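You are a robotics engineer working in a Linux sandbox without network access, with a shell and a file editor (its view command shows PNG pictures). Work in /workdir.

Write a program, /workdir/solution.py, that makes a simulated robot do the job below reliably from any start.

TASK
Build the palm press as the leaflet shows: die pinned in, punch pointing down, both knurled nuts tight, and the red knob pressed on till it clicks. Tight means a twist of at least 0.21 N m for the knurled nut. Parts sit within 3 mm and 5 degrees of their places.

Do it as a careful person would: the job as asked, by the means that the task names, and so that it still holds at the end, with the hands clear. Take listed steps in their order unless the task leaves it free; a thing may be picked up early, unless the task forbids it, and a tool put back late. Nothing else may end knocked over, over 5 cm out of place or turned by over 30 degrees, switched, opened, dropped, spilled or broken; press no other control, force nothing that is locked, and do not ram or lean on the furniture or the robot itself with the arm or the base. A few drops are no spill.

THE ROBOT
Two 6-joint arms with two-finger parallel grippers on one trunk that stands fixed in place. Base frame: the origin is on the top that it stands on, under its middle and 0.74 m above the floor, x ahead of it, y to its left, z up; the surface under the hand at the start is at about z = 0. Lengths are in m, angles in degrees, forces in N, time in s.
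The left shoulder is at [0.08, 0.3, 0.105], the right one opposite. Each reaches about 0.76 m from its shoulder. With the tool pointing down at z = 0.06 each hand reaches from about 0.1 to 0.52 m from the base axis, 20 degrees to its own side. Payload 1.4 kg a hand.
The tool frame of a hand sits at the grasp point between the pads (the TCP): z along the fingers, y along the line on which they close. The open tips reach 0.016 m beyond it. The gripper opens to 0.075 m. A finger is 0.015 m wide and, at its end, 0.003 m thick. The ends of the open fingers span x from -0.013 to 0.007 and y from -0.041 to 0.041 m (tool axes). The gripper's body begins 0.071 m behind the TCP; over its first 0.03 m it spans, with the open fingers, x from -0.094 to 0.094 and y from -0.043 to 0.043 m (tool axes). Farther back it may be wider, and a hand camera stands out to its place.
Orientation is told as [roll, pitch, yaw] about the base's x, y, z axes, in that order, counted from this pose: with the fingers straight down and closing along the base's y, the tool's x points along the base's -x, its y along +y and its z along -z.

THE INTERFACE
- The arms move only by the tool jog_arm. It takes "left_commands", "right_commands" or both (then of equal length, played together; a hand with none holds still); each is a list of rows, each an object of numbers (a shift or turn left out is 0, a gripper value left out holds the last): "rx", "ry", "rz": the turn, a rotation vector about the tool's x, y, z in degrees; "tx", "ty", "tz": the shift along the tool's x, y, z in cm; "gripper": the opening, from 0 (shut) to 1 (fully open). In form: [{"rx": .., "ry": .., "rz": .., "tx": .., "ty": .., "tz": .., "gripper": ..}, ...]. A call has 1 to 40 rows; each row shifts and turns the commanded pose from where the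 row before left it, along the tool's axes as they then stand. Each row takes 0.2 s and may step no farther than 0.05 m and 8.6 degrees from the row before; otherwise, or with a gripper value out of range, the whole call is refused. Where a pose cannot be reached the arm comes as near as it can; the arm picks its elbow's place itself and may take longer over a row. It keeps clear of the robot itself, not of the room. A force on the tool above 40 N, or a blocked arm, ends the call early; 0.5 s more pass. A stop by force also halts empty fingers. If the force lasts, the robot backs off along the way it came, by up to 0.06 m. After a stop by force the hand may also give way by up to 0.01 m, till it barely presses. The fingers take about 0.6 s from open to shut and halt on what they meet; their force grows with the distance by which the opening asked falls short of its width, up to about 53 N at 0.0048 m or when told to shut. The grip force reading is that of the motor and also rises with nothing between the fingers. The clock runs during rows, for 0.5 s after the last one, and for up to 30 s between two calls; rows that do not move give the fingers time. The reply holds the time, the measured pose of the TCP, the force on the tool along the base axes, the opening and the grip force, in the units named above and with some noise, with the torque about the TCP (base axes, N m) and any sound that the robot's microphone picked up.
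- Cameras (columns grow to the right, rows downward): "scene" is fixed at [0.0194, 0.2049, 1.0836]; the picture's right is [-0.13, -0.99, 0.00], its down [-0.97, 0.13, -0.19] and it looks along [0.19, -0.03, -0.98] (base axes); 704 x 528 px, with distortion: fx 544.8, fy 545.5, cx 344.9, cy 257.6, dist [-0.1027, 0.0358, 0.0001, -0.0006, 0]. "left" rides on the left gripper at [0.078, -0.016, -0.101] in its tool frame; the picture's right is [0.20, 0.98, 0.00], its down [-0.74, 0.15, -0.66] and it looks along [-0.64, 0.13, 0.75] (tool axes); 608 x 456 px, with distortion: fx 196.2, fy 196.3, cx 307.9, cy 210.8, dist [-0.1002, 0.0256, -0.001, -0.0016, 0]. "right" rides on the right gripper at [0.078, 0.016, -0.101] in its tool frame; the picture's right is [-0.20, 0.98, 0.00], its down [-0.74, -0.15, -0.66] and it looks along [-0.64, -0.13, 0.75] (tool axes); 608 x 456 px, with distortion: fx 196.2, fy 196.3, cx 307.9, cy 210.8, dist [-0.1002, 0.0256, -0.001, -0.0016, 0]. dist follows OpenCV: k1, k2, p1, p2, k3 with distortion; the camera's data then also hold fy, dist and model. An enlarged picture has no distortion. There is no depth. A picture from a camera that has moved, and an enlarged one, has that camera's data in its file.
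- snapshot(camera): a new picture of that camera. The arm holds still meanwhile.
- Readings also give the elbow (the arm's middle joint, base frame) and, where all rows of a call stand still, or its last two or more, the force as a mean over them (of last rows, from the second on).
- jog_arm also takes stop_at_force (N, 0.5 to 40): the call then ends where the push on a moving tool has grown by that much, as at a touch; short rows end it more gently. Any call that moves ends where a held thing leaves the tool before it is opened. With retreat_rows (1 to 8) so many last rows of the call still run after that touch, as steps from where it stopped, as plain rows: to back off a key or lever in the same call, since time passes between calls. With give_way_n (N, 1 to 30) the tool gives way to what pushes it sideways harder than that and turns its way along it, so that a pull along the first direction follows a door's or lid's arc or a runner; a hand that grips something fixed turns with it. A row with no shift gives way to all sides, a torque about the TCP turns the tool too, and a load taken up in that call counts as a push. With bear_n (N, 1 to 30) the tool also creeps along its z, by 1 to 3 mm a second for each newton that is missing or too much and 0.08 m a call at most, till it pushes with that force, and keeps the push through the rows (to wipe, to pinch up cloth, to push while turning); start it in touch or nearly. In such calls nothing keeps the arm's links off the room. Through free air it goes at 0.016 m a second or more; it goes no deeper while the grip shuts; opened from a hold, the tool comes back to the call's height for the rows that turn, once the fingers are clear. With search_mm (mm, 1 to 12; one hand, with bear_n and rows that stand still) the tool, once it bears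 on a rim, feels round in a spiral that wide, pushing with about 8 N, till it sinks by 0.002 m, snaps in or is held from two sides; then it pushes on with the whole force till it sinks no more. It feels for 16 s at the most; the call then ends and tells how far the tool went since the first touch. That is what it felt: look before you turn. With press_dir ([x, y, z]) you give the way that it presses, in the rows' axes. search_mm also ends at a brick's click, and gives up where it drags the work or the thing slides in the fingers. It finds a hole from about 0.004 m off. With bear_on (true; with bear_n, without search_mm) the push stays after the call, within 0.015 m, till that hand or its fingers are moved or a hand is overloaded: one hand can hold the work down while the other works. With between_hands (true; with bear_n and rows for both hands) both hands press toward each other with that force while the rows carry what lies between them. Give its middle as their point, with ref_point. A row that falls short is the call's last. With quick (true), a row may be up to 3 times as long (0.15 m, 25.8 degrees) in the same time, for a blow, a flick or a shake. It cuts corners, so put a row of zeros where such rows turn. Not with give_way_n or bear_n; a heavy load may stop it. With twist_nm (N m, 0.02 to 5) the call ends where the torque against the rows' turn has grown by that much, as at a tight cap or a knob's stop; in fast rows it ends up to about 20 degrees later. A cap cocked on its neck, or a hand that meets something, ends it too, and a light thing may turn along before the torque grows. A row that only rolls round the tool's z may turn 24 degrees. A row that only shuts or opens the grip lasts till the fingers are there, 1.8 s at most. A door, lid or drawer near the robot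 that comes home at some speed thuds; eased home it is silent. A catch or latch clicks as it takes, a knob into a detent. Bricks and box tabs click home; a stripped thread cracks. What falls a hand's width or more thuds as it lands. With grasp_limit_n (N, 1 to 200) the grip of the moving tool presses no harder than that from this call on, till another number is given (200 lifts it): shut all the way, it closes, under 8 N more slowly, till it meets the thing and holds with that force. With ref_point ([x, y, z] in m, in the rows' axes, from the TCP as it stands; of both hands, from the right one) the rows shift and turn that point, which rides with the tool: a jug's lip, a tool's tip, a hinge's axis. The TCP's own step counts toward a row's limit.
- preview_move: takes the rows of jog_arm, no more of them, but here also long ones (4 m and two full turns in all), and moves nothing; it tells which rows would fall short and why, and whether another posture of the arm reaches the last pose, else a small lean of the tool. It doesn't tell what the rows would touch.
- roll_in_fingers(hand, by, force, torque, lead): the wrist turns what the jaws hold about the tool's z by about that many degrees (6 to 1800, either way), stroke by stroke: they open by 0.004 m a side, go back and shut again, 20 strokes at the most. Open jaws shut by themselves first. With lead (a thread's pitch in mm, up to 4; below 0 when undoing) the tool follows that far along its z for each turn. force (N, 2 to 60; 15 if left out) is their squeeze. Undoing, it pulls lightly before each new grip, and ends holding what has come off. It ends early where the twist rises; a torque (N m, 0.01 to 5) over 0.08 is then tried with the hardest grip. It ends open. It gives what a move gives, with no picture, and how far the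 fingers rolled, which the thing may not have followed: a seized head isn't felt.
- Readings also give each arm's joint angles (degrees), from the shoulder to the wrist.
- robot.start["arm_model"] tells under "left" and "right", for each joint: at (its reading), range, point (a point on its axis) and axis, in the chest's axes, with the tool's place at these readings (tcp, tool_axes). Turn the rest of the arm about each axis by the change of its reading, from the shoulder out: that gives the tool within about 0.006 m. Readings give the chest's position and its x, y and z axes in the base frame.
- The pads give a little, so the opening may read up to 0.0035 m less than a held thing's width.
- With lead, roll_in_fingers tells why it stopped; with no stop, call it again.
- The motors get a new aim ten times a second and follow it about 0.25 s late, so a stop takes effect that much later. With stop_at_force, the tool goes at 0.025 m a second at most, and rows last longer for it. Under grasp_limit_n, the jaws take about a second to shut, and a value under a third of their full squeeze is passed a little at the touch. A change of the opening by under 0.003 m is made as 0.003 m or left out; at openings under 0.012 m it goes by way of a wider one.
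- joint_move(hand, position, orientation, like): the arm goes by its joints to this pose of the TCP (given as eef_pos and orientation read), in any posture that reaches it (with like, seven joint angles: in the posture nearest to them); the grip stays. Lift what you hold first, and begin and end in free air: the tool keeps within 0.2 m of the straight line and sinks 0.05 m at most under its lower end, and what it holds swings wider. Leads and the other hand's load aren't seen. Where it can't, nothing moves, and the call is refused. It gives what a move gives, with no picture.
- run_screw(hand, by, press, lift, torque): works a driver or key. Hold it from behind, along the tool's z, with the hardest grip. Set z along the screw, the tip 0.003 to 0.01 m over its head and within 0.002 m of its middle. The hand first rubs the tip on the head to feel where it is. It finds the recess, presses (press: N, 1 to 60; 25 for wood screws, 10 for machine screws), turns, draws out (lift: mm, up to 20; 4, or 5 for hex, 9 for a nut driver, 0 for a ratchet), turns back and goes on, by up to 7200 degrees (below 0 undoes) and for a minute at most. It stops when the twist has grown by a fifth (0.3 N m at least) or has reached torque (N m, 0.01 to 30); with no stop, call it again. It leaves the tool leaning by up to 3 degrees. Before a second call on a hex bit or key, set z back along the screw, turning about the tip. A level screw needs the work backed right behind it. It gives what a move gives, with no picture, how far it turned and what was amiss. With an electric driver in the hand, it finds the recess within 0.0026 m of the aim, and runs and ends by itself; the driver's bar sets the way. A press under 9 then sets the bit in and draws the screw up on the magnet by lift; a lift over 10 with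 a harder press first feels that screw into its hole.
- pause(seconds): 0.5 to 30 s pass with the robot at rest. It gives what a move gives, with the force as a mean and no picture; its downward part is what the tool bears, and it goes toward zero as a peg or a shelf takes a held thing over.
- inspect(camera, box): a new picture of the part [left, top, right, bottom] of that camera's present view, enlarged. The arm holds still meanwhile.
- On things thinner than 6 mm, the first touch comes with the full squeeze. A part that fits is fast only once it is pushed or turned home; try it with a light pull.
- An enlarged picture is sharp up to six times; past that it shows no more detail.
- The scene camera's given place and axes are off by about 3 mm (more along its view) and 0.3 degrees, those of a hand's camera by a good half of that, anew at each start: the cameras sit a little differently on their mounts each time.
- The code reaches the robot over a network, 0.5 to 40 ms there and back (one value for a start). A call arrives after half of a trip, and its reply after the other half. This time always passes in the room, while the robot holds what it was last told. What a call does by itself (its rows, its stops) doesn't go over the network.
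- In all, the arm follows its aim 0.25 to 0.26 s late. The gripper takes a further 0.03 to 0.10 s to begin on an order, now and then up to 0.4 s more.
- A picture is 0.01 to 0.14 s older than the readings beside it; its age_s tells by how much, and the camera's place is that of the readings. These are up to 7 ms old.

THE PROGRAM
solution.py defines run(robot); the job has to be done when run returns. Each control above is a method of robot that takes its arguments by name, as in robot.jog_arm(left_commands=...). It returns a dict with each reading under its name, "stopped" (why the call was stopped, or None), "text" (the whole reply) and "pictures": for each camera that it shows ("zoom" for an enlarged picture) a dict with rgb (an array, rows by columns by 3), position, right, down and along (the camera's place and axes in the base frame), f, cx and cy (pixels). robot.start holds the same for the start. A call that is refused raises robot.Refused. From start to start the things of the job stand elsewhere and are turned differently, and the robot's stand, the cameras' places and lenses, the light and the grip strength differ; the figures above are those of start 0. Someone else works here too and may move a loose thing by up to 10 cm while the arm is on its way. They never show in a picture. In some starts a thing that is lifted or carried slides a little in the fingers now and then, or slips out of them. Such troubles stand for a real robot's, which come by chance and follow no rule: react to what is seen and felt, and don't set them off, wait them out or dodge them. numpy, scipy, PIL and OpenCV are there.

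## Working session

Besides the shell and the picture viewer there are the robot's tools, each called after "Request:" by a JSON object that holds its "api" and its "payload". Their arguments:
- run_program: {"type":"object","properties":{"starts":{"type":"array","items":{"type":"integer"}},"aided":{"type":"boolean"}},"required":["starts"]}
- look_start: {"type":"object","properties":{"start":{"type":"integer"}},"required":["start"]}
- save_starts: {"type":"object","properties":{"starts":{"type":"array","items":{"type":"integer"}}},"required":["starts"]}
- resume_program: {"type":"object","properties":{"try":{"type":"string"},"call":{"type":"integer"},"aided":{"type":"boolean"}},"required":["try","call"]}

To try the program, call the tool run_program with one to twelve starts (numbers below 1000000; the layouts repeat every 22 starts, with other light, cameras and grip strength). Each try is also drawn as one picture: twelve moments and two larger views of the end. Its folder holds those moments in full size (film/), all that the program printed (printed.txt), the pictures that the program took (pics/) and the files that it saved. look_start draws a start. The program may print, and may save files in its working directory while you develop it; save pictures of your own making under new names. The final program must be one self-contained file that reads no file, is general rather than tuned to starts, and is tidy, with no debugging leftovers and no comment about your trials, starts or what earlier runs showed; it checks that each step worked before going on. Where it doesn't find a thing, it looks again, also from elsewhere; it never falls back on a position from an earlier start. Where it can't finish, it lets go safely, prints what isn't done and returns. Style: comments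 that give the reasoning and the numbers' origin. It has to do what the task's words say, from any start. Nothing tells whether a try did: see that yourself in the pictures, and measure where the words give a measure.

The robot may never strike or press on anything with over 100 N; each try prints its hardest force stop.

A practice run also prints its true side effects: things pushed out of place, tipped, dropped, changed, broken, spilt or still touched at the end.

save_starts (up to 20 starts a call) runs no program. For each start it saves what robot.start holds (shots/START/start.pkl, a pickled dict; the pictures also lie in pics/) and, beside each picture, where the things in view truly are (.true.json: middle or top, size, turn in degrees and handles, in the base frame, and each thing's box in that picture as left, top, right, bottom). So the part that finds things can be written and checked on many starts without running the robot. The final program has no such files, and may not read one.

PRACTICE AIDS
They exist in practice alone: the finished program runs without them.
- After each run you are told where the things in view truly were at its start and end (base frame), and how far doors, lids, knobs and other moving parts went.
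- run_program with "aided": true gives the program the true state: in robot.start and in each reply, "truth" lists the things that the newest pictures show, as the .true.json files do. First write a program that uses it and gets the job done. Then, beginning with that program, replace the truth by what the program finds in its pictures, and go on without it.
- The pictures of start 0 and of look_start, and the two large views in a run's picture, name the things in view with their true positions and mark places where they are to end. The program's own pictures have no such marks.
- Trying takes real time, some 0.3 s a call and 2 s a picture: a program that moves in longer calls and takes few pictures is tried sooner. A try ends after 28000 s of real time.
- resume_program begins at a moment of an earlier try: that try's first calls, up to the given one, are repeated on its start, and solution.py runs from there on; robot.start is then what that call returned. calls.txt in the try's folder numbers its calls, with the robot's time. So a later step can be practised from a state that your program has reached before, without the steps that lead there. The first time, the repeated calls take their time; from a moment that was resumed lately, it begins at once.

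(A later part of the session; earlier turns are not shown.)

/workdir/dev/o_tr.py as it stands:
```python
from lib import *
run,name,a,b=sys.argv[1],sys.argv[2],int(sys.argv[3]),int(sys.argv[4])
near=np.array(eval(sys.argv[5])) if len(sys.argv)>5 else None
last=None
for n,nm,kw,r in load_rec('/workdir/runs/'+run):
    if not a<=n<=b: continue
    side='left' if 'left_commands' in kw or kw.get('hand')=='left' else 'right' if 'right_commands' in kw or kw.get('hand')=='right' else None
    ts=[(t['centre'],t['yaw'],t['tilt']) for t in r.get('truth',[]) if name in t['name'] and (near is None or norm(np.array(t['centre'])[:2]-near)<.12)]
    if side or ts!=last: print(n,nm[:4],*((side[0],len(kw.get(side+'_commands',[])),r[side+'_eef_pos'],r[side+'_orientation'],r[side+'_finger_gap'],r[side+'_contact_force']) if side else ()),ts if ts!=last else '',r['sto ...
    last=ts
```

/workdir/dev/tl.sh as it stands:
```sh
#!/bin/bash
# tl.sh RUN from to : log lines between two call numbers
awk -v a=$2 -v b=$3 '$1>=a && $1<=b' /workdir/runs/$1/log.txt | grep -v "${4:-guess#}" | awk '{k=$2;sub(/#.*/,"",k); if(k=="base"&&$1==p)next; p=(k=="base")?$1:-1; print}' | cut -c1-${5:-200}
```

```bash
cd /workdir/dev; ./tl.sh 036_start124 419 690 "lower\|base#\|guess#\|start off" 230; python3 o_tr.py 036_start124 "ram plate" 419 690
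```

```text
419 after#147 spring ag=0.67 off=[-0.55  1.17 -0.17  0.01 -0.35  0.  ] shown=0.72
419 state  x=(6,)
419 =====plan ram plate merit=0.00 at=[350.18 295.65  16.1 ] lean=89 how=None release=0.00
419 =====relay ram plate merit=735.32 at=[350.18 295.65  16.1 ] lean=89 how=('left', 1, 10, 93, 10, -27, 90) release=0.00
421 lying#148 ram plate merit=0.80 ag=0.89 moved=[0.06 1.3  0.7  0.33 0.33 0.01] at=[350.24 296.96  16.69]
421 TROUBLE  why=from close by it is a ram plate that leans 90 degrees
425 =====plan ram plate merit=39.92 at=[358.22 297.39  16.66] lean=90 how=('left', 3, 47, 3, -43, 179, 0) release=0.00
425 =====relay ram plate merit=634.85 at=[358.22 297.39  16.66] lean=90 how=('left', 1, 40, -87, 40, -27, 90) release=0.00
427 lying#150 ram plate merit=0.63 ag=0.72 moved=[-0.42 -0.64  0.02 -0.04 -1.04  0.21] at=[357.8  296.69  16.33]
429 lying#152 ram plate merit=0.61 ag=0.80 moved=[-0.08 -0.49  0.19 -0.13  1.09 -0.16] at=[357.71 296.25  16.89]
433 shut  gap=37.8mm force=52.00 aim=[ 0.57  0.14  0.53 -0.08  0.03  0.27] pulled=[-0.88 -0.29 -1.52 -0.02  0.23  0.11]
434 held#153 ram plate ag=0.79 moved=[ 0.07 -0.3   0.34  0.05 -0.06 -0.51] grip=[-0.84  0.05  7.82]
451 lookout  side=left q=[20.  7. 72. 84. 90. 53.] gain=50 of=52 lack=[]
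451 =====plan ram plate merit=38.66 at=[319.33 401.03  16.13] lean=90 how=('left', 3, 47, 63, -43, 179, 0) release=0.00
451 =====relay ram plate merit=786.61 at=[319.33 401.03  16.13] lean=90 how=('left', 1, 10, -27, 10, -27, 90) release=0.00
453 lying#159 ram plate merit=0.81 ag=0.79 moved=[ 2.15  0.23  1.25  1.85 -1.2   0.11] at=[321.53 401.26  16.66]
455 lying#161 ram plate merit=0.80 ag=0.71 moved=[-0.11 -0.21  0.38  0.84 -0.73 -0.28] at=[321.35 401.1   16.68]
459 shut  gap=38.2mm force=51.90 aim=[-0.02  0.11  0.48 -0.11 -0.05  0.07] pulled=[-0.58 -0.79 -2.41  0.    0.   -0.1 ]
460 held#162 ram plate ag=0.80 moved=[-0.29  0.14 -0.52 -2.63  1.49 -0.03] grip=[-0.32 -0.01  4.75]
477 lookout  side=left q=[  2. -25. 107.  84.  90.  -6.] gain=48 of=52 lack=['ram plate']
481 lookout  side=left q=[-31. -25. 104.  84.  90. -58.] gain=19 of=19 lack=[]
481 =====plan ram plate merit=37.81 at=[321.66 400.12  15.85] lean=90 how=('left', 3, 47, 63, -43, 179, 0) release=0.00
481 =====relay ram plate merit=786.68 at=[321.66 400.12  15.85] lean=90 how=('left', 1, 10, -27, 10, -27, 90) release=0.00
483 lying#173 ram plate merit=0.82 ag=0.79 moved=[ 0.23 -0.5   1.8   0.93 -0.47 -0.14] at=[321.86 399.64  17.31]
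485 lying#175 ram plate merit=0.79 ag=0.72 moved=[-0.22  0.31 -0.09 -0.68  0.39 -0.02] at=[321.62 399.95  17.47]
493 shut  gap=37.6mm force=52.50 aim=[ 0.3  -0.31 -0.02 -0.09 -0.06  0.04] pulled=[-0.1 -0.2  0.1 -0.   0.  -0. ]
494 held#176 ram plate ag=0.82 moved=[ 0.34  0.59  0.96  2.07 -1.23  0.08] grip=[0.33 0.7  6.94]
513 lookout  side=left q=[ -6. -24. 104.  84.  90.  -6.] gain=50 of=52 lack=['ram plate']
516 lookout  side=left q=[-30. -26. 106.  84.  90.  98.] gain=10 of=10 lack=[]
516 =====plan ram plate merit=39.56 at=[320.2  398.04  16.27] lean=90 how=('left', 3, 47, 64, -43, 179, 0) release=0.00
516 =====relay ram plate merit=787.04 at=[320.2  398.04  16.27] lean=90 how=('left', 1, 10, -26, 10, -26, 90) release=0.00
518 lying#185 ram plate merit=0.81 ag=0.81 moved=[ 1.35 -0.21  1.16  1.76 -1.22 -0.38] at=[321.45 397.9   16.73]
520 lying#187 ram plate merit=0.84 ag=0.73 moved=[ 0.19  1.    0.2   0.72 -0.54  0.1 ] at=[321.68 398.9   16.63]
527 shut  gap=38.0mm force=51.10 aim=[-0.    0.17  0.1  -0.03  0.07  0.02] pulled=[ 0.09 -0.1   0.41  0.05 -0.14 -0.19]
528 held#188 ram plate ag=0.79 moved=[-1.08  0.54  0.43 -1.81  1.03 -0.15] grip=[1.18 0.03 6.24]
543 lookout  side=left q=[ 5.  8. 70. 84. 90. 49.] gain=51 of=52 lack=['ram plate']
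547 lookout  side=left q=[-39.   8.  70.  84.  90.  98.] gain=11 of=11 lack=[]
547 =====plan ram plate merit=39.47 at=[319.87 400.27  16.31] lean=90 how=('left', 3, 47, 64, -43, 179, 0) release=0.00
547 =====relay ram plate merit=786.97 at=[319.87 400.27  16.31] lean=90 how=('left', 1, 10, -26, 10, -26, 90) release=0.00
549 lying#198 ram plate merit=0.41 ag=0.34 moved=[ 7.91 13.83  0.93 -0.01  0.08 -0.09] at=[327.76 414.11  17.25]
549 TROUBLE  why=from close by it is a ram plate that leans 90 degrees
553 =====plan ram plate merit=0.00 at=[304.37 416.98  16.43] lean=90 how=None release=0.00
553 =====relay ram plate merit=727.02 at=[304.37 416.98  16.43] lean=90 how=('left', 1, 40, -26, 40, 34, 90) release=0.00
555 lying#200 ram plate merit=0.52 ag=0.49 moved=[-14.25   7.95   0.59   0.16  -0.08   0.14] at=[290.07 424.95  17.08]
555 TROUBLE  why=from close by it is a ram plate that leans 90 degrees
559 =====plan ram plate merit=43.65 at=[277.21 440.14  17.38] lean=90 how=('left', 3, 47, 64, -43, 179, 0) release=0.00
559 =====relay ram plate merit=761.38 at=[277.21 440.14  17.38] lean=90 how=('left', 2, 0, 64, 0, 64, 90) release=0.00
561 lying#202 ram plate merit=0.67 ag=0.84 moved=[-0.65 -0.71  1.01  0.45 -0.03  0.  ] at=[276.56 439.43  18.24]
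563 lying#204 ram plate merit=0.60 ag=0.83 moved=[ 0.04  0.18 -0.03  0.15  0.03  0.04] at=[276.61 439.6   18.17]
567 shut  gap=17.5mm force=53.30 aim=[-0.71  0.12 -0.32  0.06  0.24 -0.06] pulled=[ 0.12 -0.7  -1.72  0.12  0.27  0.41]
568 held#205 ram plate ag=0.88 moved=[ 0.2  -0.01  0.12 -0.18 -0.32 -0.2 ] grip=[12.11 -0.12  6.97]
583 lookout  side=left q=[15.  8. 68. 84. 90. 59.] gain=52 of=52 lack=['ram plate']
587 lookout  side=left q=[-17.   9.  69.  84.  90.  53.] gain=15 of=15 lack=[]
587 =====plan ram plate merit=38.50 at=[319.2  399.81  16.11] lean=90 how=('left', 3, 47, 64, -43, 179, 0) release=0.00
587 =====relay ram plate merit=756.93 at=[319.2  399.81  16.11] lean=90 how=('left', 2, 0, 64, 0, 64, 90) release=0.00
589 lying#214 ram plate merit=0.68 ag=0.85 moved=[ 0.17  0.94  1.87  0.39 -0.15  0.11] at=[319.4  400.73  17.84]
591 lying#216 ram plate merit=0.61 ag=0.82 moved=[ 0.08  0.18  0.17  0.14 -0.01  0.  ] at=[319.48 400.91  17.96]
595 shut  gap=17.5mm force=53.40 aim=[-0.17  0.27 -0.57  0.05 -0.1  -0.07] pulled=[ 0.02 -0.19 -1.71 -0.13  0.18 -0.  ]
596 held#217 ram plate ag=0.88 moved=[-0.25 -0.93  0.03 -0.03 -0.03  0.1 ] grip=[13.92 -0.23  6.79]
615 lookout  side=left q=[18. 10. 67. 84. 90. 57.] gain=52 of=52 lack=['ram plate']
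619 lookout  side=left q=[-63. -25. 106.  84.  90.   1.] gain=13 of=13 lack=[]
619 =====plan ram plate merit=0.00 at=[318.52 394.08  15.88] lean=89 how=None release=0.00
619 =====relay ram plate merit=530.38 at=[318.52 394.08  15.88] lean=89 how=('left', 2, -37, -117, -36, -57, 90) release=0.00
621 lying#227 ram plate merit=0.83 ag=0.77 moved=[-1.34  1.18  0.57 -0.12  0.12 -0.17] at=[317.23 395.23  16.39]
621 TROUBLE  why=from close by it is a ram plate that leans 90 degrees
625 =====plan ram plate merit=64.12 at=[321.57 402.15  15.39] lean=90 how=('left', 3, 40, 63, -50, 179, 0) release=0.00
625 =====relay ram plate merit=714.21 at=[321.57 402.15  15.39] lean=90 how=('left', 2, 0, 63, 0, 93, 90) release=0.00
627 lying#229 ram plate merit=0.67 ag=0.82 moved=[-1.52  0.12  2.63  0.72 -0.24  0.5 ] at=[320.2  402.2   17.77]
627 TROUBLE  why=from close by it is a ram plate that leans 65 degrees
631 =====plan ram plate merit=0.00 at=[320.51 405.91   6.78] lean=65 how=None release=0.00
631 TROUBLE  why=no grip brings the ram plate to its place
643 lookout  side=left q=[ -7. -26. 104.  84.  90.  -2.] gain=49 of=51 lack=['ram plate']
649 lookout  side=left q=[-30.  10.  69.  84.  90. -99.] gain=17 of=17 lack=['ram plate']
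649 =====plan ram plate merit=37.56 at=[318.81 402.11  16.06] lean=90 how=('left', 3, 47, 63, -43, 179, 0) release=0.00
649 =====relay ram plate merit=645.14 at=[318.81 402.11  16.06] lean=90 how=('left', 3, 47, 63, -43, 123, 0) release=0.00
651 lying#245 ram plate merit=0.35 ag=0.79 moved=[ 2.4   0.13  1.41  0.77 -0.69 -1.03] at=[320.91 402.4   17.14]
653 lying#247 ram plate merit=0.26 ag=0.73 moved=[ 0.35  1.61 -0.03  0.34 -0.01  0.3 ] at=[321.35 403.97  17.01]
657 shut  gap=19.3mm force=52.50 aim=[ 0.04 -0.27  0.15  0.32  0.19  0.01] pulled=[ 0.32 -0.1  -0.57 -0.28  0.09 -0.19]
658 held#248 ram plate ag=0.85 moved=[-1.04 -0.89  0.12 -1.17  0.48  1.02] grip=[-15.38   0.18  23.41]
669 =====plan ram plate merit=800.08 at=[319.81 399.    19.  ] lean=0 how=('left', 0, 20, 33, 20, -91, 0) release=0.00
671 lying#249 ram plate merit=0.66 ag=0.94 moved=[-0.52 -0.64  1.29  0.44 -0.61 -0.26] at=[319.09 398.21  20.29]
673 lying#251 ram plate merit=0.59 ag=0.85 moved=[ 0.32  0.04  0.24  0.02 -0.03 -0.06] at=[319.4  398.25  20.54]
678 shut  gap=31.7mm force=52.20 aim=[ 0.31 -0.04 -0.86  0.01  0.06 -0.09] pulled=[-0.49 -0.39 -1.11 -0.    0.    0.  ]
679 held#252 ram plate ag=0.80 moved=[-0.16 -0.43  0.2  -0.03  0.04 -0.08] grip=[ 0.58 -0.28  9.65]
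680 seating  merit=823.11 release=0.00
682 held#253 ram plate ag=0.82 moved=[ 0.06  0.03 -0.01  0.   -0.15 -0.  ] grip=[ 0.61 -0.27  9.65]
687 held#256 ram plate ag=0.82 moved=[ 0.01 -0.08 -0.06 -0.04 -0.02 -0.01] grip=[ 0.56 -0.27  9.73]
419 insp [([0.354, 0.303, 0.016], 94.0, 90)] 
420 jog_ l 29 [0.3441, 0.2954, 0.0681] [0.9, -10.5, 91.5] 0.0524 [-0.5, 0.6, 1.9]  
422 join l 0 [0.344, 0.2952, 0.0683] [0.9, -10.5, 91.5] 0.0524 [0.1, 0.1, -0.1]  
423 jog_ l 2 [0.344, 0.2953, 0.0683] [0.9, -10.5, 91.5] 0.0524 [-0.3, 0.2, -0.4]  
424 jog_ l 3 [0.3427, 0.2954, 0.0734] [1.0, -10.4, 91.4] 0.0524 [-0.9, 0.2, -3.2]  
425 join l 0 [0.343, 0.2956, 0.0731] [0.9, -10.5, 91.5] 0.0524 [0.2, 1.0, -0.2]  
426 jog_ l 34 [0.3539, 0.3087, 0.0663] [-0.7, -39.0, -87.7] 0.0524 [0.7, -0.3, 1.5]  
428 jog_ l 5 [0.3527, 0.3058, 0.039] [0.1, -39.5, -88.1] 0.0524 [-0.7, 0.4, 1.6]  
430 jog_ l 5 [0.3534, 0.3056, 0.0225] [-1.1, -39.6, -87.5] 0.0524 [-0.3, 1.2, 1.8]  
431 jog_ l 3 [0.3539, 0.3062, 0.0206] [-1.3, -39.6, -86.8] 0.0524 [-0.8, 1.0, 2.3]  
432 jog_ l 3 [0.3531, 0.3061, 0.0191] [-1.6, -39.5, -86.5] 0.0412 [0.0, 0.3, 1.6]  
433 jog_ l 5 [0.353, 0.3059, 0.0191] [-1.6, -39.6, -86.5] 0.0378 [-0.9, 0.6, 1.5]  
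435 jog_ l 10 [0.3528, 0.3071, 0.0605] [-2.0, -39.2, -86.2] 0.0378 [1.2, -0.9, -4.3] [([0.354, 0.304, 0.057], 93.0, 90)] 
436 jog_ l 17 [0.3133, 0.4103, 0.0638] [1.7, -38.3, -27.9] 0.0378 [-0.8, -1.1, -0.1] [([0.317, 0.409, 0.061], 154.0, 91)] 
437 jog_ l 9 [0.3112, 0.4067, 0.0268] [0.2, -38.6, -27.1] 0.0378 [0.1, 0.5, 0.7] [([0.315, 0.405, 0.025], 153.0, 90)] 
438 jog_ l 4 [0.3097, 0.4067, 0.023] [-0.1, -38.5, -26.6] 0.0378 [1.1, 0.3, 0.9] [([0.314, 0.404, 0.021], 154.0, 90)] 
439 jog_ l 3 [0.31, 0.4063, 0.0206] [0.2, -38.2, -27.0] 0.0378 [-1.3, -0.7, 0.3] [([0.314, 0.405, 0.019], 154.0, 90)] 
440 jog_ l 3 [0.3108, 0.407, 0.0183] [0.4, -38.4, -27.0] 0.0378 [0.4, 1.2, 0.0] [([0.315, 0.406, 0.016], 154.0, 90)] 
441 jog_ l 4 [0.3109, 0.4081, 0.0181] [0.4, -38.4, -26.9] 0.0378 [0.0, 0.0, 2.5]  
442 jog_ l 4 [0.3115, 0.4071, 0.0181] [0.4, -38.4, -27.1] 0.0378 [-1.1, 1.6, 5.0]  
443 jog_ l 1 [0.3114, 0.4075, 0.0185] [0.4, -38.4, -27.1] 0.0378 [0.8, -0.2, -2.0]  
444 jog_ l 3 [0.3105, 0.4076, 0.0181] [0.2, -38.3, -26.8] 0.0448 [0.2, -0.6, -0.1]  
445 jog_ l 7 [0.3098, 0.4053, 0.0553] [-0.5, -38.0, -26.5] 0.0448 [-0.5, 0.1, -2.6]  
446 jog_ l 17 [0.3543, 0.1556, 0.2311] [-12.9, -9.7, 33.5] 0.0749 [-3.8, 3.5, -4.0]  
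452 jog_ l 17 [0.3105, 0.4048, 0.0669] [0.0, -7.0, -27.1] 0.0518 [2.3, 0.6, 1.1]  
454 jog_ l 5 [0.3138, 0.4054, 0.0426] [2.2, -8.0, -27.8] 0.0518 [-0.3, 1.3, 2.2]  
456 jog_ l 6 [0.3142, 0.4071, 0.0239] [3.4, -8.4, -27.9] 0.0518 [2.2, 1.9, 2.1]  
457 jog_ l 3 [0.3145, 0.4063, 0.0219] [3.5, -8.5, -28.0] 0.0518 [0.3, 1.1, 2.1]  
458 jog_ l 3 [0.3138, 0.4055, 0.0195] [3.5, -8.5, -28.1] 0.0409 [-0.2, 1.1, 1.4]  
459 jog_ l 5 [0.3139, 0.4055, 0.0195] [3.5, -8.5, -28.1] 0.0382 [-1.2, 0.6, 2.7]  
461 jog_ l 10 [0.3158, 0.4055, 0.0609] [3.5, -8.4, -28.2] 0.038 [-0.5, 1.1, -4.3] [([0.316, 0.406, 0.056], 154.0, 92)] 
462 jog_ l 5 [0.3135, 0.4062, 0.0638] [3.1, -8.2, -27.8] 0.038 [0.9, -0.3, -4.8] [([0.315, 0.405, 0.059], 154.0, 91)] 
463 jog_ l 8 [0.3137, 0.4051, 0.0303] [3.1, -8.5, -27.9] 0.038 [-0.8, 0.0, 0.3] [([0.314, 0.405, 0.026], 154.0, 91)] 
464 jog_ l 3 [0.3136, 0.4055, 0.0272] [2.8, -8.2, -27.6] 0.038 [1.0, 0.0, 1.2] [([0.315, 0.405, 0.023], 154.0, 91)] 
465 jog_ l 4 [0.3135, 0.4048, 0.0241] [3.0, -8.3, -27.9] 0.038 [0.0, -0.1, -0.2] [([0.314, 0.405, 0.02], 154.0, 91)] 
466 jog_ l 3 [0.312, 0.4054, 0.0215] [2.6, -8.0, -27.7] 0.038 [0.3, -1.4, 0.1] [([0.313, 0.404, 0.017], 154.0, 91)] 
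467 jog_ l 4 [0.315, 0.4051, 0.0205] [3.0, -8.4, -27.9] 0.038 [0.6, -0.8, 3.2] [([0.316, 0.405, 0.016], 154.0, 91)] 
468 jog_ l 1 [0.3147, 0.406, 0.0211] [3.1, -8.4, -27.8] 0.038 [0.2, 0.5, -4.0]  
469 jog_ l 3 [0.3147, 0.4056, 0.0207] [3.0, -8.4, -27.8] 0.0448 [-0.7, -0.5, -1.2] [([0.316, 0.406, 0.016], 154.0, 90)] 
470 jog_ l 7 [0.3156, 0.4055, 0.0591] [2.7, -8.2, -27.7] 0.0448 [0.2, 0.1, -2.7]  
471 jog_ l 13 [0.2187, 0.2981, 0.1923] [1.2, -13.2, -9.1] 0.0749 [-0.4, 1.4, -1.7]  
478 jog_ l 10 [0.196, 0.4285, 0.2134] [14.6, -8.1, -27.3] 0.0749 [-1.4, -2.0, -2.8]  
482 jog_ l 12 [0.3151, 0.4059, 0.0653] [0.3, -8.0, -27.6] 0.0518 [-0.1, 0.1, 2.2]  
484 jog_ l 4 [0.3151, 0.4038, 0.0416] [0.8, -8.1, -27.8] 0.0518 [-1.0, 0.5, 0.5]  
486 jog_ l 5 [0.3157, 0.4053, 0.0248] [0.6, -8.0, -27.5] 0.0518 [0.3, 0.2, 1.4]  
487 jog_ l 3 [0.314, 0.4047, 0.0216] [0.4, -7.9, -27.5] 0.0518 [1.0, -0.4, 2.0]  
488 jog_ l 3 [0.3136, 0.4044, 0.0205] [0.3, -7.7, -27.8] 0.0518 [-3.0, -0.1, -0.5]  
489 jog_ l 3 [0.316, 0.4057, 0.0225] [0.5, -8.0, -27.6] 0.0518 [0.0, -1.2, -2.2]  
490 jog_ l 3 [0.3153, 0.4061, 0.0226] [0.4, -8.1, -27.4] 0.0518 [1.0, -1.0, 0.1]  
491 jog_ l 3 [0.3153, 0.405, 0.0222] [0.4, -8.0, -27.6] 0.0518 [1.0, 0.4, -0.1]  
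492 jog_ l 3 [0.3153, 0.4049, 0.0223] [0.4, -8.0, -27.7] 0.0409 [2.7, 1.2, -0.7]  
493 jog_ l 5 [0.3152, 0.4048, 0.0223] [0.4, -8.0, -27.6] 0.0376 [2.6, 0.6, 0.4] [([0.316, 0.405, 0.016], 154.0, 90)] 
495 jog_ l 10 [0.3157, 0.4054, 0.0629] [0.1, -7.6, -27.5] 0.0376 [0.1, -0.4, -6.0] [([0.316, 0.405, 0.056], 154.0, 90)] 
496 jog_ l 5 [0.3134, 0.4054, 0.0655] [-2.6, -7.3, -26.9] 0.0376 [-3.8, -2.0, -3.5] [([0.314, 0.405, 0.059], 154.0, 87)] 
497 jog_ l 8 [0.315, 0.4057, 0.0329] [-2.7, -7.8, -26.9] 0.0376 [-0.3, -1.2, -0.1] [([0.316, 0.405, 0.027], 154.0, 87)] 
498 jog_ l 3 [0.3126, 0.4039, 0.0291] [-2.8, -7.5, -27.1] 0.0376 [2.0, 0.9, -1.4] [([0.313, 0.404, 0.023], 154.0, 87)] 
499 jog_ l 3 [0.3123, 0.4045, 0.0293] [-2.8, -7.5, -27.1] 0.0376 [0.0, -0.3, -2.6]  
500 jog_ l 3 [0.3127, 0.4047, 0.0297] [-2.7, -7.5, -27.0] 0.0376 [-0.3, -0.7, -3.0]  
501 jog_ l 4 [0.3151, 0.4052, 0.0291] [-2.4, -7.9, -27.2] 0.0376 [0.1, -0.1, 0.7] [([0.316, 0.405, 0.023], 154.0, 87)] 
502 jog_ l 4 [0.3125, 0.4048, 0.0254] [-2.8, -7.6, -27.0] 0.0376 [-0.6, -0.5, -0.1] [([0.313, 0.404, 0.019], 154.0, 87)] 
503 jog_ l 4 [0.3137, 0.405, 0.0225] [-2.5, -7.7, -27.2] 0.0376 [-1.6, -0.3, 0.2] [([0.315, 0.404, 0.017], 154.0, 87)] 
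504 jog_ l 3 [0.3141, 0.4045, 0.0223] [-2.6, -7.8, -27.1] 0.0376 [0.5, 1.2, 1.8] [([0.315, 0.404, 0.016], 154.0, 87)] 
505 jog_ l 1 [0.314, 0.4048, 0.0226] [-2.5, -7.8, -27.1] 0.0376 [-0.6, -0.5, -0.4]  
506 jog_ l 3 [0.3144, 0.4038, 0.0226] [-2.7, -7.9, -27.0] 0.0446 [1.2, 0.3, 0.0] [([0.314, 0.404, 0.016], 154.0, 90)] 
507 jog_ l 6 [0.3145, 0.4043, 0.0525] [-2.9, -7.7, -26.9] 0.0446 [0.8, -0.2, -2.8]  
508 jog_ l 12 [0.2263, 0.3229, 0.2065] [1.4, -16.2, -0.2] 0.0747 [-0.1, 0.6, -2.8]  
514 jog_ l 23 [0.2604, 0.3672, 0.2126] [-15.5, 1.6, 128.2] 0.0747 [0.6, -1.0, 1.5]  
517 jog_ l 27 [0.311, 0.4017, 0.0659] [-0.5, -7.5, -27.0] 0.0517 [0.0, 1.1, 1.4]  
519 jog_ l 5 [0.3158, 0.4028, 0.0432] [2.2, -8.6, -27.7] 0.0517 [0.1, 2.0, 1.3]  
521 jog_ l 6 [0.3138, 0.4042, 0.0226] [3.5, -8.4, -28.0] 0.0517 [-1.1, 0.6, 1.5]  
522 jog_ l 3 [0.3147, 0.4036, 0.0202] [3.2, -8.4, -28.1] 0.0517 [-1.3, -0.1, 1.6]  
523 jog_ l 3 [0.3142, 0.4034, 0.0206] [3.2, -8.2, -28.0] 0.0517 [-0.9, 0.0, -1.3]  
524 jog_ l 3 [0.314, 0.4043, 0.0206] [3.2, -8.2, -27.8] 0.0517 [0.4, -0.6, -1.3]  
525 jog_ l 3 [0.3149, 0.4042, 0.0215] [3.3, -8.3, -28.0] 0.0517 [0.3, 0.7, -2.3]  
526 jog_ l 3 [0.3151, 0.4039, 0.0216] [3.4, -8.3, -28.1] 0.0407 [1.5, 0.0, -2.0]  
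527 jog_ l 5 [0.315, 0.4041, 0.0219] [3.4, -8.4, -28.2] 0.038 [0.7, 0.0, 0.0] [([0.315, 0.404, 0.016], 154.0, 91)] 
529 jog_ l 10 [0.3145, 0.4034, 0.063] [3.0, -7.9, -28.5] 0.0376 [-0.6, 0.1, -4.1] [([0.314, 0.404, 0.054], 153.0, 93)] 
530 jog_ l 5 [0.3161, 0.4058, 0.0683] [2.9, -8.1, -27.8] 0.0376 [-3.2, -1.8, -2.4] [([0.316, 0.406, 0.059], 154.0, 93)] 
531 jog_ l 9 [0.3144, 0.4057, 0.0309] [2.0, -7.9, -27.3] 0.0376 [0.4, 0.0, -0.1] [([0.315, 0.406, 0.022], 154.0, 92)] 
532 jog_ l 4 [0.3142, 0.404, 0.0279] [1.8, -7.8, -27.5] 0.0376 [-0.5, 0.2, 0.3] [([0.314, 0.405, 0.019], 154.0, 92)] 
533 jog_ l 4 [0.3152, 0.4051, 0.0254] [1.9, -8.2, -27.3] 0.0376 [0.7, 0.3, 2.0] [([0.315, 0.405, 0.017], 154.0, 92)] 
534 jog_ l 4 [0.3145, 0.4057, 0.0252] [2.3, -7.7, -27.5] 0.0376 [0.9, 0.7, 4.1] [([0.314, 0.406, 0.016], 154.0, 92)] 
535 jog_ l 1 [0.3144, 0.4062, 0.0254] [2.3, -7.7, -27.4] 0.0376 [-0.3, -1.1, -2.1]  
536 jog_ l 3 [0.3143, 0.4061, 0.0252] [2.3, -7.8, -27.3] 0.0446 [0.2, 0.0, -0.6] [([0.314, 0.407, 0.016], 154.0, 90)] 
537 jog_ l 7 [0.3145, 0.406, 0.0627] [2.1, -7.5, -27.3] 0.0446 [-0.3, -0.8, -3.0]  
538 jog_ l 15 [0.3874, 0.2376, 0.2443] [-14.6, -11.8, 45.8] 0.0747 [-3.2, 1.5, -4.2]  
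544 jog_ l 18 [0.3655, 0.4971, 0.2517] [-18.4, 1.5, 137.0] 0.0747 [2.3, 0.3, 2.5]  
548 jog_ l 28 [0.3129, 0.4061, 0.0635] [-0.1, -7.5, -26.9] 0.0517 [3.4, 2.2, 1.3] [([0.27, 0.445, 0.016], 154.0, 90)] 
550 join l 0 [0.3125, 0.4065, 0.0634] [-0.1, -7.4, -26.8] 0.0517 [0.0, -0.7, 0.1]  
551 jog_ l 2 [0.3126, 0.4065, 0.0634] [-0.1, -7.5, -26.8] 0.0517 [1.1, 0.1, 0.6]  
552 jog_ l 3 [0.3124, 0.4061, 0.0689] [-0.3, -7.2, -26.8] 0.0517 [1.3, 2.0, -1.4]  
553 join l 0 [0.3123, 0.4065, 0.0687] [-0.3, -7.2, -26.7] 0.0517 [-0.1, 0.6, -0.3]  
554 jog_ l 11 [0.2918, 0.4221, 0.059] [-0.3, -37.5, -26.4] 0.0517 [1.3, 2.4, 1.0]  
556 join l 0 [0.2914, 0.4224, 0.059] [-0.4, -37.5, -26.2] 0.0517 [2.2, 0.4, 0.0]  
557 jog_ l 2 [0.2917, 0.4221, 0.0589] [-0.4, -37.5, -26.3] 0.0517 [0.9, 0.6, 0.1]  
558 jog_ l 3 [0.2906, 0.4202, 0.062] [-1.2, -37.2, -25.9] 0.0517 [0.0, -0.5, -2.6]  
559 join l 0 [0.2904, 0.4201, 0.0617] [-1.3, -37.2, -25.8] 0.0517 [0.7, 0.0, 0.6]  
560 jog_ l 21 [0.277, 0.4543, 0.0715] [1.5, 0.9, 62.7] 0.0337 [-1.5, 0.1, 1.9]  
562 jog_ l 5 [0.2733, 0.4531, 0.0451] [2.1, 0.6, 62.7] 0.0337 [0.4, 0.4, 2.0]  
564 jog_ l 5 [0.2748, 0.4546, 0.0272] [2.0, 0.4, 62.7] 0.0337 [-0.6, 0.6, 2.2]  
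565 jog_ l 3 [0.2737, 0.4541, 0.0251] [2.5, 0.4, 62.7] 0.0337 [0.1, 0.6, 1.3]  
566 jog_ l 3 [0.2736, 0.4533, 0.0236] [2.8, 0.4, 63.1] 0.0227 [-1.6, -0.1, 0.7]  
567 jog_ l 5 [0.2738, 0.4534, 0.0234] [2.8, 0.4, 63.1] 0.0175 [-1.8, -1.0, 1.5] [([0.27, 0.445, 0.016], 155.0, 90)] 
569 jog_ l 10 [0.2721, 0.4515, 0.0633] [3.3, 1.4, 63.1] 0.0175 [0.4, -0.3, -4.3] [([0.269, 0.444, 0.055], 155.0, 89)] 
570 jog_ l 7 [0.3183, 0.4169, 0.0663] [2.4, 0.8, 62.8] 0.0175 [-4.4, -2.6, -2.4] [([0.315, 0.409, 0.059], 154.0, 90)] 
571 jog_ l 9 [0.3183, 0.4144, 0.0315] [2.6, 1.0, 62.8] 0.0175 [0.2, 1.1, 0.0] [([0.314, 0.406, 0.025], 154.0, 89)] 
572 jog_ l 4 [0.3178, 0.4149, 0.0272] [2.4, 1.5, 63.1] 0.0175 [-0.2, -1.8, -1.5] [([0.314, 0.405, 0.021], 154.0, 89)] 
573 jog_ l 4 [0.319, 0.4156, 0.0259] [2.4, 1.2, 62.9] 0.0175 [-0.2, 0.0, 1.1] [([0.315, 0.406, 0.019], 154.0, 89)] 
574 jog_ l 4 [0.3178, 0.4149, 0.0226] [2.4, 1.2, 62.9] 0.0175 [2.1, -0.2, 1.8] [([0.314, 0.405, 0.016], 154.0, 89)] 
575 jog_ l 4 [0.3181, 0.4145, 0.0224] [2.5, 1.2, 62.9] 0.0175 [0.6, 1.2, 4.1]  
576 jog_ l 1 [0.317, 0.4149, 0.0229] [2.5, 1.4, 63.0] 0.0175 [-0.4, -0.3, -2.9]  
577 jog_ l 3 [0.3181, 0.4147, 0.0224] [2.5, 1.1, 62.9] 0.0243 [0.5, 0.0, 2.0] [([0.314, 0.405, 0.016], 154.0, 90)] 
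578 jog_ l 7 [0.3183, 0.415, 0.0577] [2.7, 1.4, 63.0] 0.0243 [-0.3, -0.1, -2.6]  
579 jog_ l 18 [0.3757, 0.1729, 0.2509] [-17.1, -10.0, 44.9] 0.0751 [0.0, 1.5, -3.0]  
584 jog_ l 12 [0.3922, 0.3678, 0.2375] [-14.1, -10.9, 71.4] 0.0751 [0.3, -1.1, 1.6]  
588 jog_ l 12 [0.3201, 0.4135, 0.0674] [1.9, 0.8, 62.9] 0.0338 [0.2, -0.3, -0.2]  
590 jog_ l 4 [0.3185, 0.4175, 0.0471] [2.0, 0.1, 63.1] 0.0338 [0.2, -0.9, 2.0]  
592 jog_ l 6 [0.3178, 0.417, 0.0268] [2.3, 0.0, 62.9] 0.0338 [0.2, 0.3, 2.2]  
593 jog_ l 3 [0.3177, 0.4166, 0.024] [2.3, 0.0, 62.8] 0.0338 [0.0, 1.1, 1.6]  
594 jog_ l 3 [0.3175, 0.4164, 0.0224] [2.4, 0.3, 62.9] 0.0229 [-0.1, -0.3, 0.9]  
595 jog_ l 5 [0.3177, 0.4164, 0.0223] [2.4, 0.2, 62.8] 0.0175 [0.0, 0.6, 2.5] [([0.313, 0.406, 0.016], 155.0, 90)] 
597 jog_ l 10 [0.3172, 0.4165, 0.0645] [3.1, 0.8, 62.9] 0.0173 [0.0, -1.0, -4.0] [([0.313, 0.408, 0.046], 154.0, 90)] 
598 jog_ l 5 [0.3177, 0.4173, 0.0644] [2.4, 1.1, 62.7] 0.0173 [-3.1, -1.0, -1.6] [([0.314, 0.408, 0.047], 154.0, 90)] 
599 jog_ l 8 [0.3191, 0.4165, 0.0338] [2.2, 1.0, 62.5] 0.0173 [1.2, 0.4, 2.7] [([0.314, 0.407, 0.017], 154.0, 90)] 
600 jog_ l 3 [0.3188, 0.4173, 0.033] [2.2, 1.1, 62.7] 0.0173 [1.0, 0.7, 5.1] [([0.314, 0.407, 0.016], 154.0, 90)] 
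601 jog_ l 3 [0.3195, 0.4164, 0.033] [2.2, 1.1, 62.5] 0.0173 [2.3, 2.0, 7.8]  
602 jog_ l 3 [0.3191, 0.4172, 0.0329] [2.1, 1.1, 62.7] 0.0173 [3.3, 1.7, 8.9]  
603 jog_ l 3 [0.3189, 0.4166, 0.0326] [1.8, 0.7, 62.6] 0.0173 [1.9, 1.9, 10.9]  
604 jog_ l 3 [0.3189, 0.4164, 0.0328] [1.9, 1.3, 62.7] 0.0173 [-3.6, -0.5, 5.9] [([0.314, 0.407, 0.016], 154.0, 89)] 
605 jog_ l 3 [0.3189, 0.4165, 0.0326] [2.0, 1.2, 62.7] 0.0173 [-0.4, 2.0, 9.3]  
606 jog_ l 3 [0.3189, 0.4166, 0.0324] [2.0, 1.2, 62.7] 0.0173 [0.2, 1.1, 11.4]  
607 jog_ l 4 [0.3189, 0.4165, 0.0323] [2.0, 1.2, 62.7] 0.0173 [2.0, 3.0, 12.5]  
608 jog_ l 1 [0.3188, 0.4164, 0.0331] [1.9, 1.2, 62.6] 0.0173 [1.7, 1.1, 4.6]  
609 jog_ l 3 [0.3178, 0.4158, 0.0284] [2.2, 1.6, 62.6] 0.0241 [-0.7, -0.4, 1.8] [([0.314, 0.407, 0.016], 154.0, 90)] 
610 jog_ l 6 [0.318, 0.416, 0.0483] [2.8, 2.4, 62.7] 0.0241 [-0.1, -0.2, -2.3]  
611 jog_ l 18 [0.3795, 0.1563, 0.2414] [-16.8, -10.1, 40.4] 0.0745 [0.1, 1.7, -2.9]  
616 jog_ l 22 [0.1312, 0.4406, 0.1938] [0.3, -14.0, 63.9] 0.0745 [3.4, 0.9, 2.7]  
620 jog_ l 31 [0.3076, 0.3797, 0.0651] [-3.0, 36.5, -118.8] 0.0346 [-0.6, 0.4, 1.0]  
622 join l 0 [0.3073, 0.38, 0.0651] [-3.0, 36.4, -118.7] 0.0346 [1.2, 0.7, -0.8]  
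623 jog_ l 2 [0.3074, 0.3799, 0.0651] [-3.0, 36.4, -118.7] 0.0346 [-0.5, 0.3, 0.6]  
624 jog_ l 3 [0.3066, 0.3801, 0.071] [-2.9, 36.5, -118.6] 0.0346 [0.1, -0.5, -3.2]  
625 join l 0 [0.3066, 0.3797, 0.0709] [-2.9, 36.5, -118.7] 0.0346 [2.0, -0.4, 0.1]  
626 jog_ l 34 [0.3215, 0.4195, 0.0668] [2.1, 0.3, 62.1] 0.0346 [0.0, 0.3, 1.9]  
628 join l 0 [0.3212, 0.4192, 0.067] [2.1, 0.4, 62.0] 0.0346 [-1.2, -0.6, -1.2]  
629 jog_ l 2 [0.3213, 0.4193, 0.067] [2.1, 0.3, 62.0] 0.0346 [-1.6, -0.4, -0.1]  
630 jog_ l 3 [0.3211, 0.4188, 0.0716] [2.3, 0.5, 62.0] 0.0346 [-1.5, 0.3, -2.2]  
631 join l 0 [0.3215, 0.4193, 0.0712] [2.2, 0.4, 62.0] 0.0346 [0.0, 0.5, -0.2]  
632 join l 0 [0.3214, 0.4192, 0.0713] [2.2, 0.5, 62.0] 0.0346 [0.4, -0.3, -0.5]  
633 jog_ l 2 [0.3214, 0.4192, 0.0713] [2.2, 0.5, 62.0] 0.0346 [-0.4, -0.4, -1.1]  
634 jog_ l 3 [0.3204, 0.4186, 0.0757] [2.4, 0.8, 62.0] 0.0346 [-0.2, -0.9, -2.6]  
635 join l 0 [0.3209, 0.4186, 0.0753] [2.4, 0.7, 62.0] 0.0346 [1.1, 0.4, -0.3]  
636 jog_ l 13 [0.2251, 0.3233, 0.2123] [1.0, -19.1, 5.1] 0.0745 [1.5, 0.8, 2.0]  
644 jog_ l 15 [0.3566, 0.5206, 0.2411] [16.0, 2.4, -68.6] 0.0745 [-2.8, -1.6, -3.4]  
650 jog_ l 24 [0.2912, 0.3613, 0.067] [3.8, -46.7, 60.6] 0.0335 [2.9, 0.4, 0.3]  
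652 jog_ l 5 [0.2972, 0.3738, 0.0414] [4.0, -48.1, 59.6] 0.0335 [-0.5, -1.9, 2.7]  
654 jog_ l 6 [0.3015, 0.3829, 0.0222] [4.3, -48.3, 59.6] 0.0335 [-0.5, -2.1, 2.3]  
655 jog_ l 3 [0.3024, 0.3831, 0.0208] [4.4, -48.3, 59.5] 0.0335 [-0.6, -0.9, 1.9]  
656 jog_ l 3 [0.3029, 0.383, 0.0202] [3.8, -48.0, 60.0] 0.0223 [-1.4, -1.5, 2.2]  
657 jog_ l 5 [0.3027, 0.383, 0.0202] [4.3, -48.0, 59.4] 0.0193 [-1.7, -0.8, 1.6] [([0.315, 0.407, 0.016], 154.0, 90)] 
659 jog_ l 10 [0.3065, 0.3809, 0.0642] [2.9, -47.8, 60.0] 0.0193 [1.1, 0.0, -3.3] [([0.319, 0.405, 0.059], 154.0, 90)] 
660 jog_ l 21 [0.3136, 0.4016, 0.0912] [0.4, 42.1, 123.1] 0.0193 [0.2, 0.1, -0.1] [([0.316, 0.403, 0.065], -146.0, 1)] 
661 jog_ l 9 [0.3122, 0.4029, 0.0553] [-0.2, 41.9, 122.6] 0.0193 [1.0, -0.8, 0.2] [([0.316, 0.403, 0.029], -146.0, 1)] 
662 jog_ l 3 [0.3117, 0.4031, 0.0514] [0.1, 40.9, 122.2] 0.0193 [-1.5, -1.1, -1.5] [([0.314, 0.405, 0.025], -146.0, 0)] 
663 jog_ l 4 [0.3115, 0.4047, 0.0495] [0.1, 40.9, 122.5] 0.0193 [0.7, 0.3, 0.4] [([0.315, 0.406, 0.023], -146.0, 0)] 
664 jog_ l 4 [0.3109, 0.403, 0.0462] [0.0, 40.8, 122.4] 0.0193 [0.0, -0.5, 0.1] [([0.314, 0.405, 0.02], -146.0, 0)] 
665 jog_ l 4 [0.3111, 0.4031, 0.0452] [0.9, 41.1, 123.1] 0.0193 [-2.6, -3.4, 0.7] [([0.314, 0.405, 0.019], -146.0, 1)] 
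666 jog_ l 4 [0.3112, 0.4029, 0.045] [0.7, 41.1, 122.8] 0.0193 [0.2, 0.3, 2.5] [([0.314, 0.405, 0.019], -146.0, 0)] 
667 jog_ l 1 [0.3113, 0.4025, 0.0458] [0.8, 41.2, 122.8] 0.0193 [0.2, -0.8, -2.7] [([0.314, 0.404, 0.019], -146.0, 0)] 
668 jog_ l 3 [0.3102, 0.4031, 0.0449] [0.6, 41.0, 122.6] 0.0263 [0.3, 0.0, 0.5] [([0.313, 0.404, 0.019], -146.0, 0)] 
669 jog_ l 5 [0.3108, 0.4031, 0.066] [0.6, 40.8, 122.6] 0.0263 [0.5, -0.2, -2.3]  
670 jog_ l 22 [0.3134, 0.4052, 0.0747] [2.3, -19.5, 32.4] 0.0463 [-0.4, 0.0, 2.4]  
672 jog_ l 5 [0.3107, 0.4031, 0.0479] [2.3, -19.3, 32.0] 0.0463 [1.4, 1.4, 2.3]  
674 jog_ l 5 [0.3115, 0.4014, 0.0318] [1.9, -19.5, 31.9] 0.0463 [-0.4, 0.2, 2.1]  
675 jog_ l 3 [0.3098, 0.4018, 0.0289] [2.0, -19.2, 32.0] 0.0463 [0.4, 0.0, 2.1]  
676 jog_ l 3 [0.311, 0.4015, 0.0282] [1.9, -19.3, 31.9] 0.0463 [1.1, 0.5, 1.7]  
677 jog_ l 3 [0.3106, 0.4011, 0.0272] [1.9, -19.3, 31.9] 0.0353 [0.6, 0.5, 1.2]  
678 jog_ l 5 [0.3105, 0.4011, 0.0271] [1.9, -19.3, 31.9] 0.0317 [-0.8, 0.3, 1.8] [([0.314, 0.404, 0.019], -146.0, 0)] 
680 jog_ l 10 [0.3121, 0.4016, 0.0692] [1.9, -19.2, 32.0] 0.0317 [0.3, 0.0, -3.7] [([0.315, 0.404, 0.06], -146.0, 0)] 
681 jog_ l 22 [0.3252, 0.0342, 0.1737] [-0.2, -19.8, -91.0] 0.0317 [-2.8, 3.5, -4.2] [([0.322, 0.029, 0.163], 90.0, 0)] 
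685 jog_ l 7 [0.3018, 0.0346, 0.1738] [-0.4, -19.8, -91.4] 0.0317 [1.7, -1.0, -2.9] [([0.298, 0.029, 0.163], 90.0, 0)] 
686 jog_ l 5 [0.3013, 0.0348, 0.1674] [-0.4, -19.7, -91.4] 0.0317 [4.3, -2.3, 1.5] [([0.297, 0.03, 0.156], 90.0, 0)] 
689 jog_ l 3 [0.3003, 0.0355, 0.1667] [-0.2, -20.0, -91.2] 0.0317 [3.9, -3.1, 1.0] [([0.296, 0.03, 0.155], 90.0, 0)] 
690 jog_ l 3 [0.3016, 0.0356, 0.1663] [0.2, -19.8, -91.5] 0.0317 [-1.5, 2.2, -3.2] [([0.297, 0.031, 0.155], 90.0, 1)] 
```

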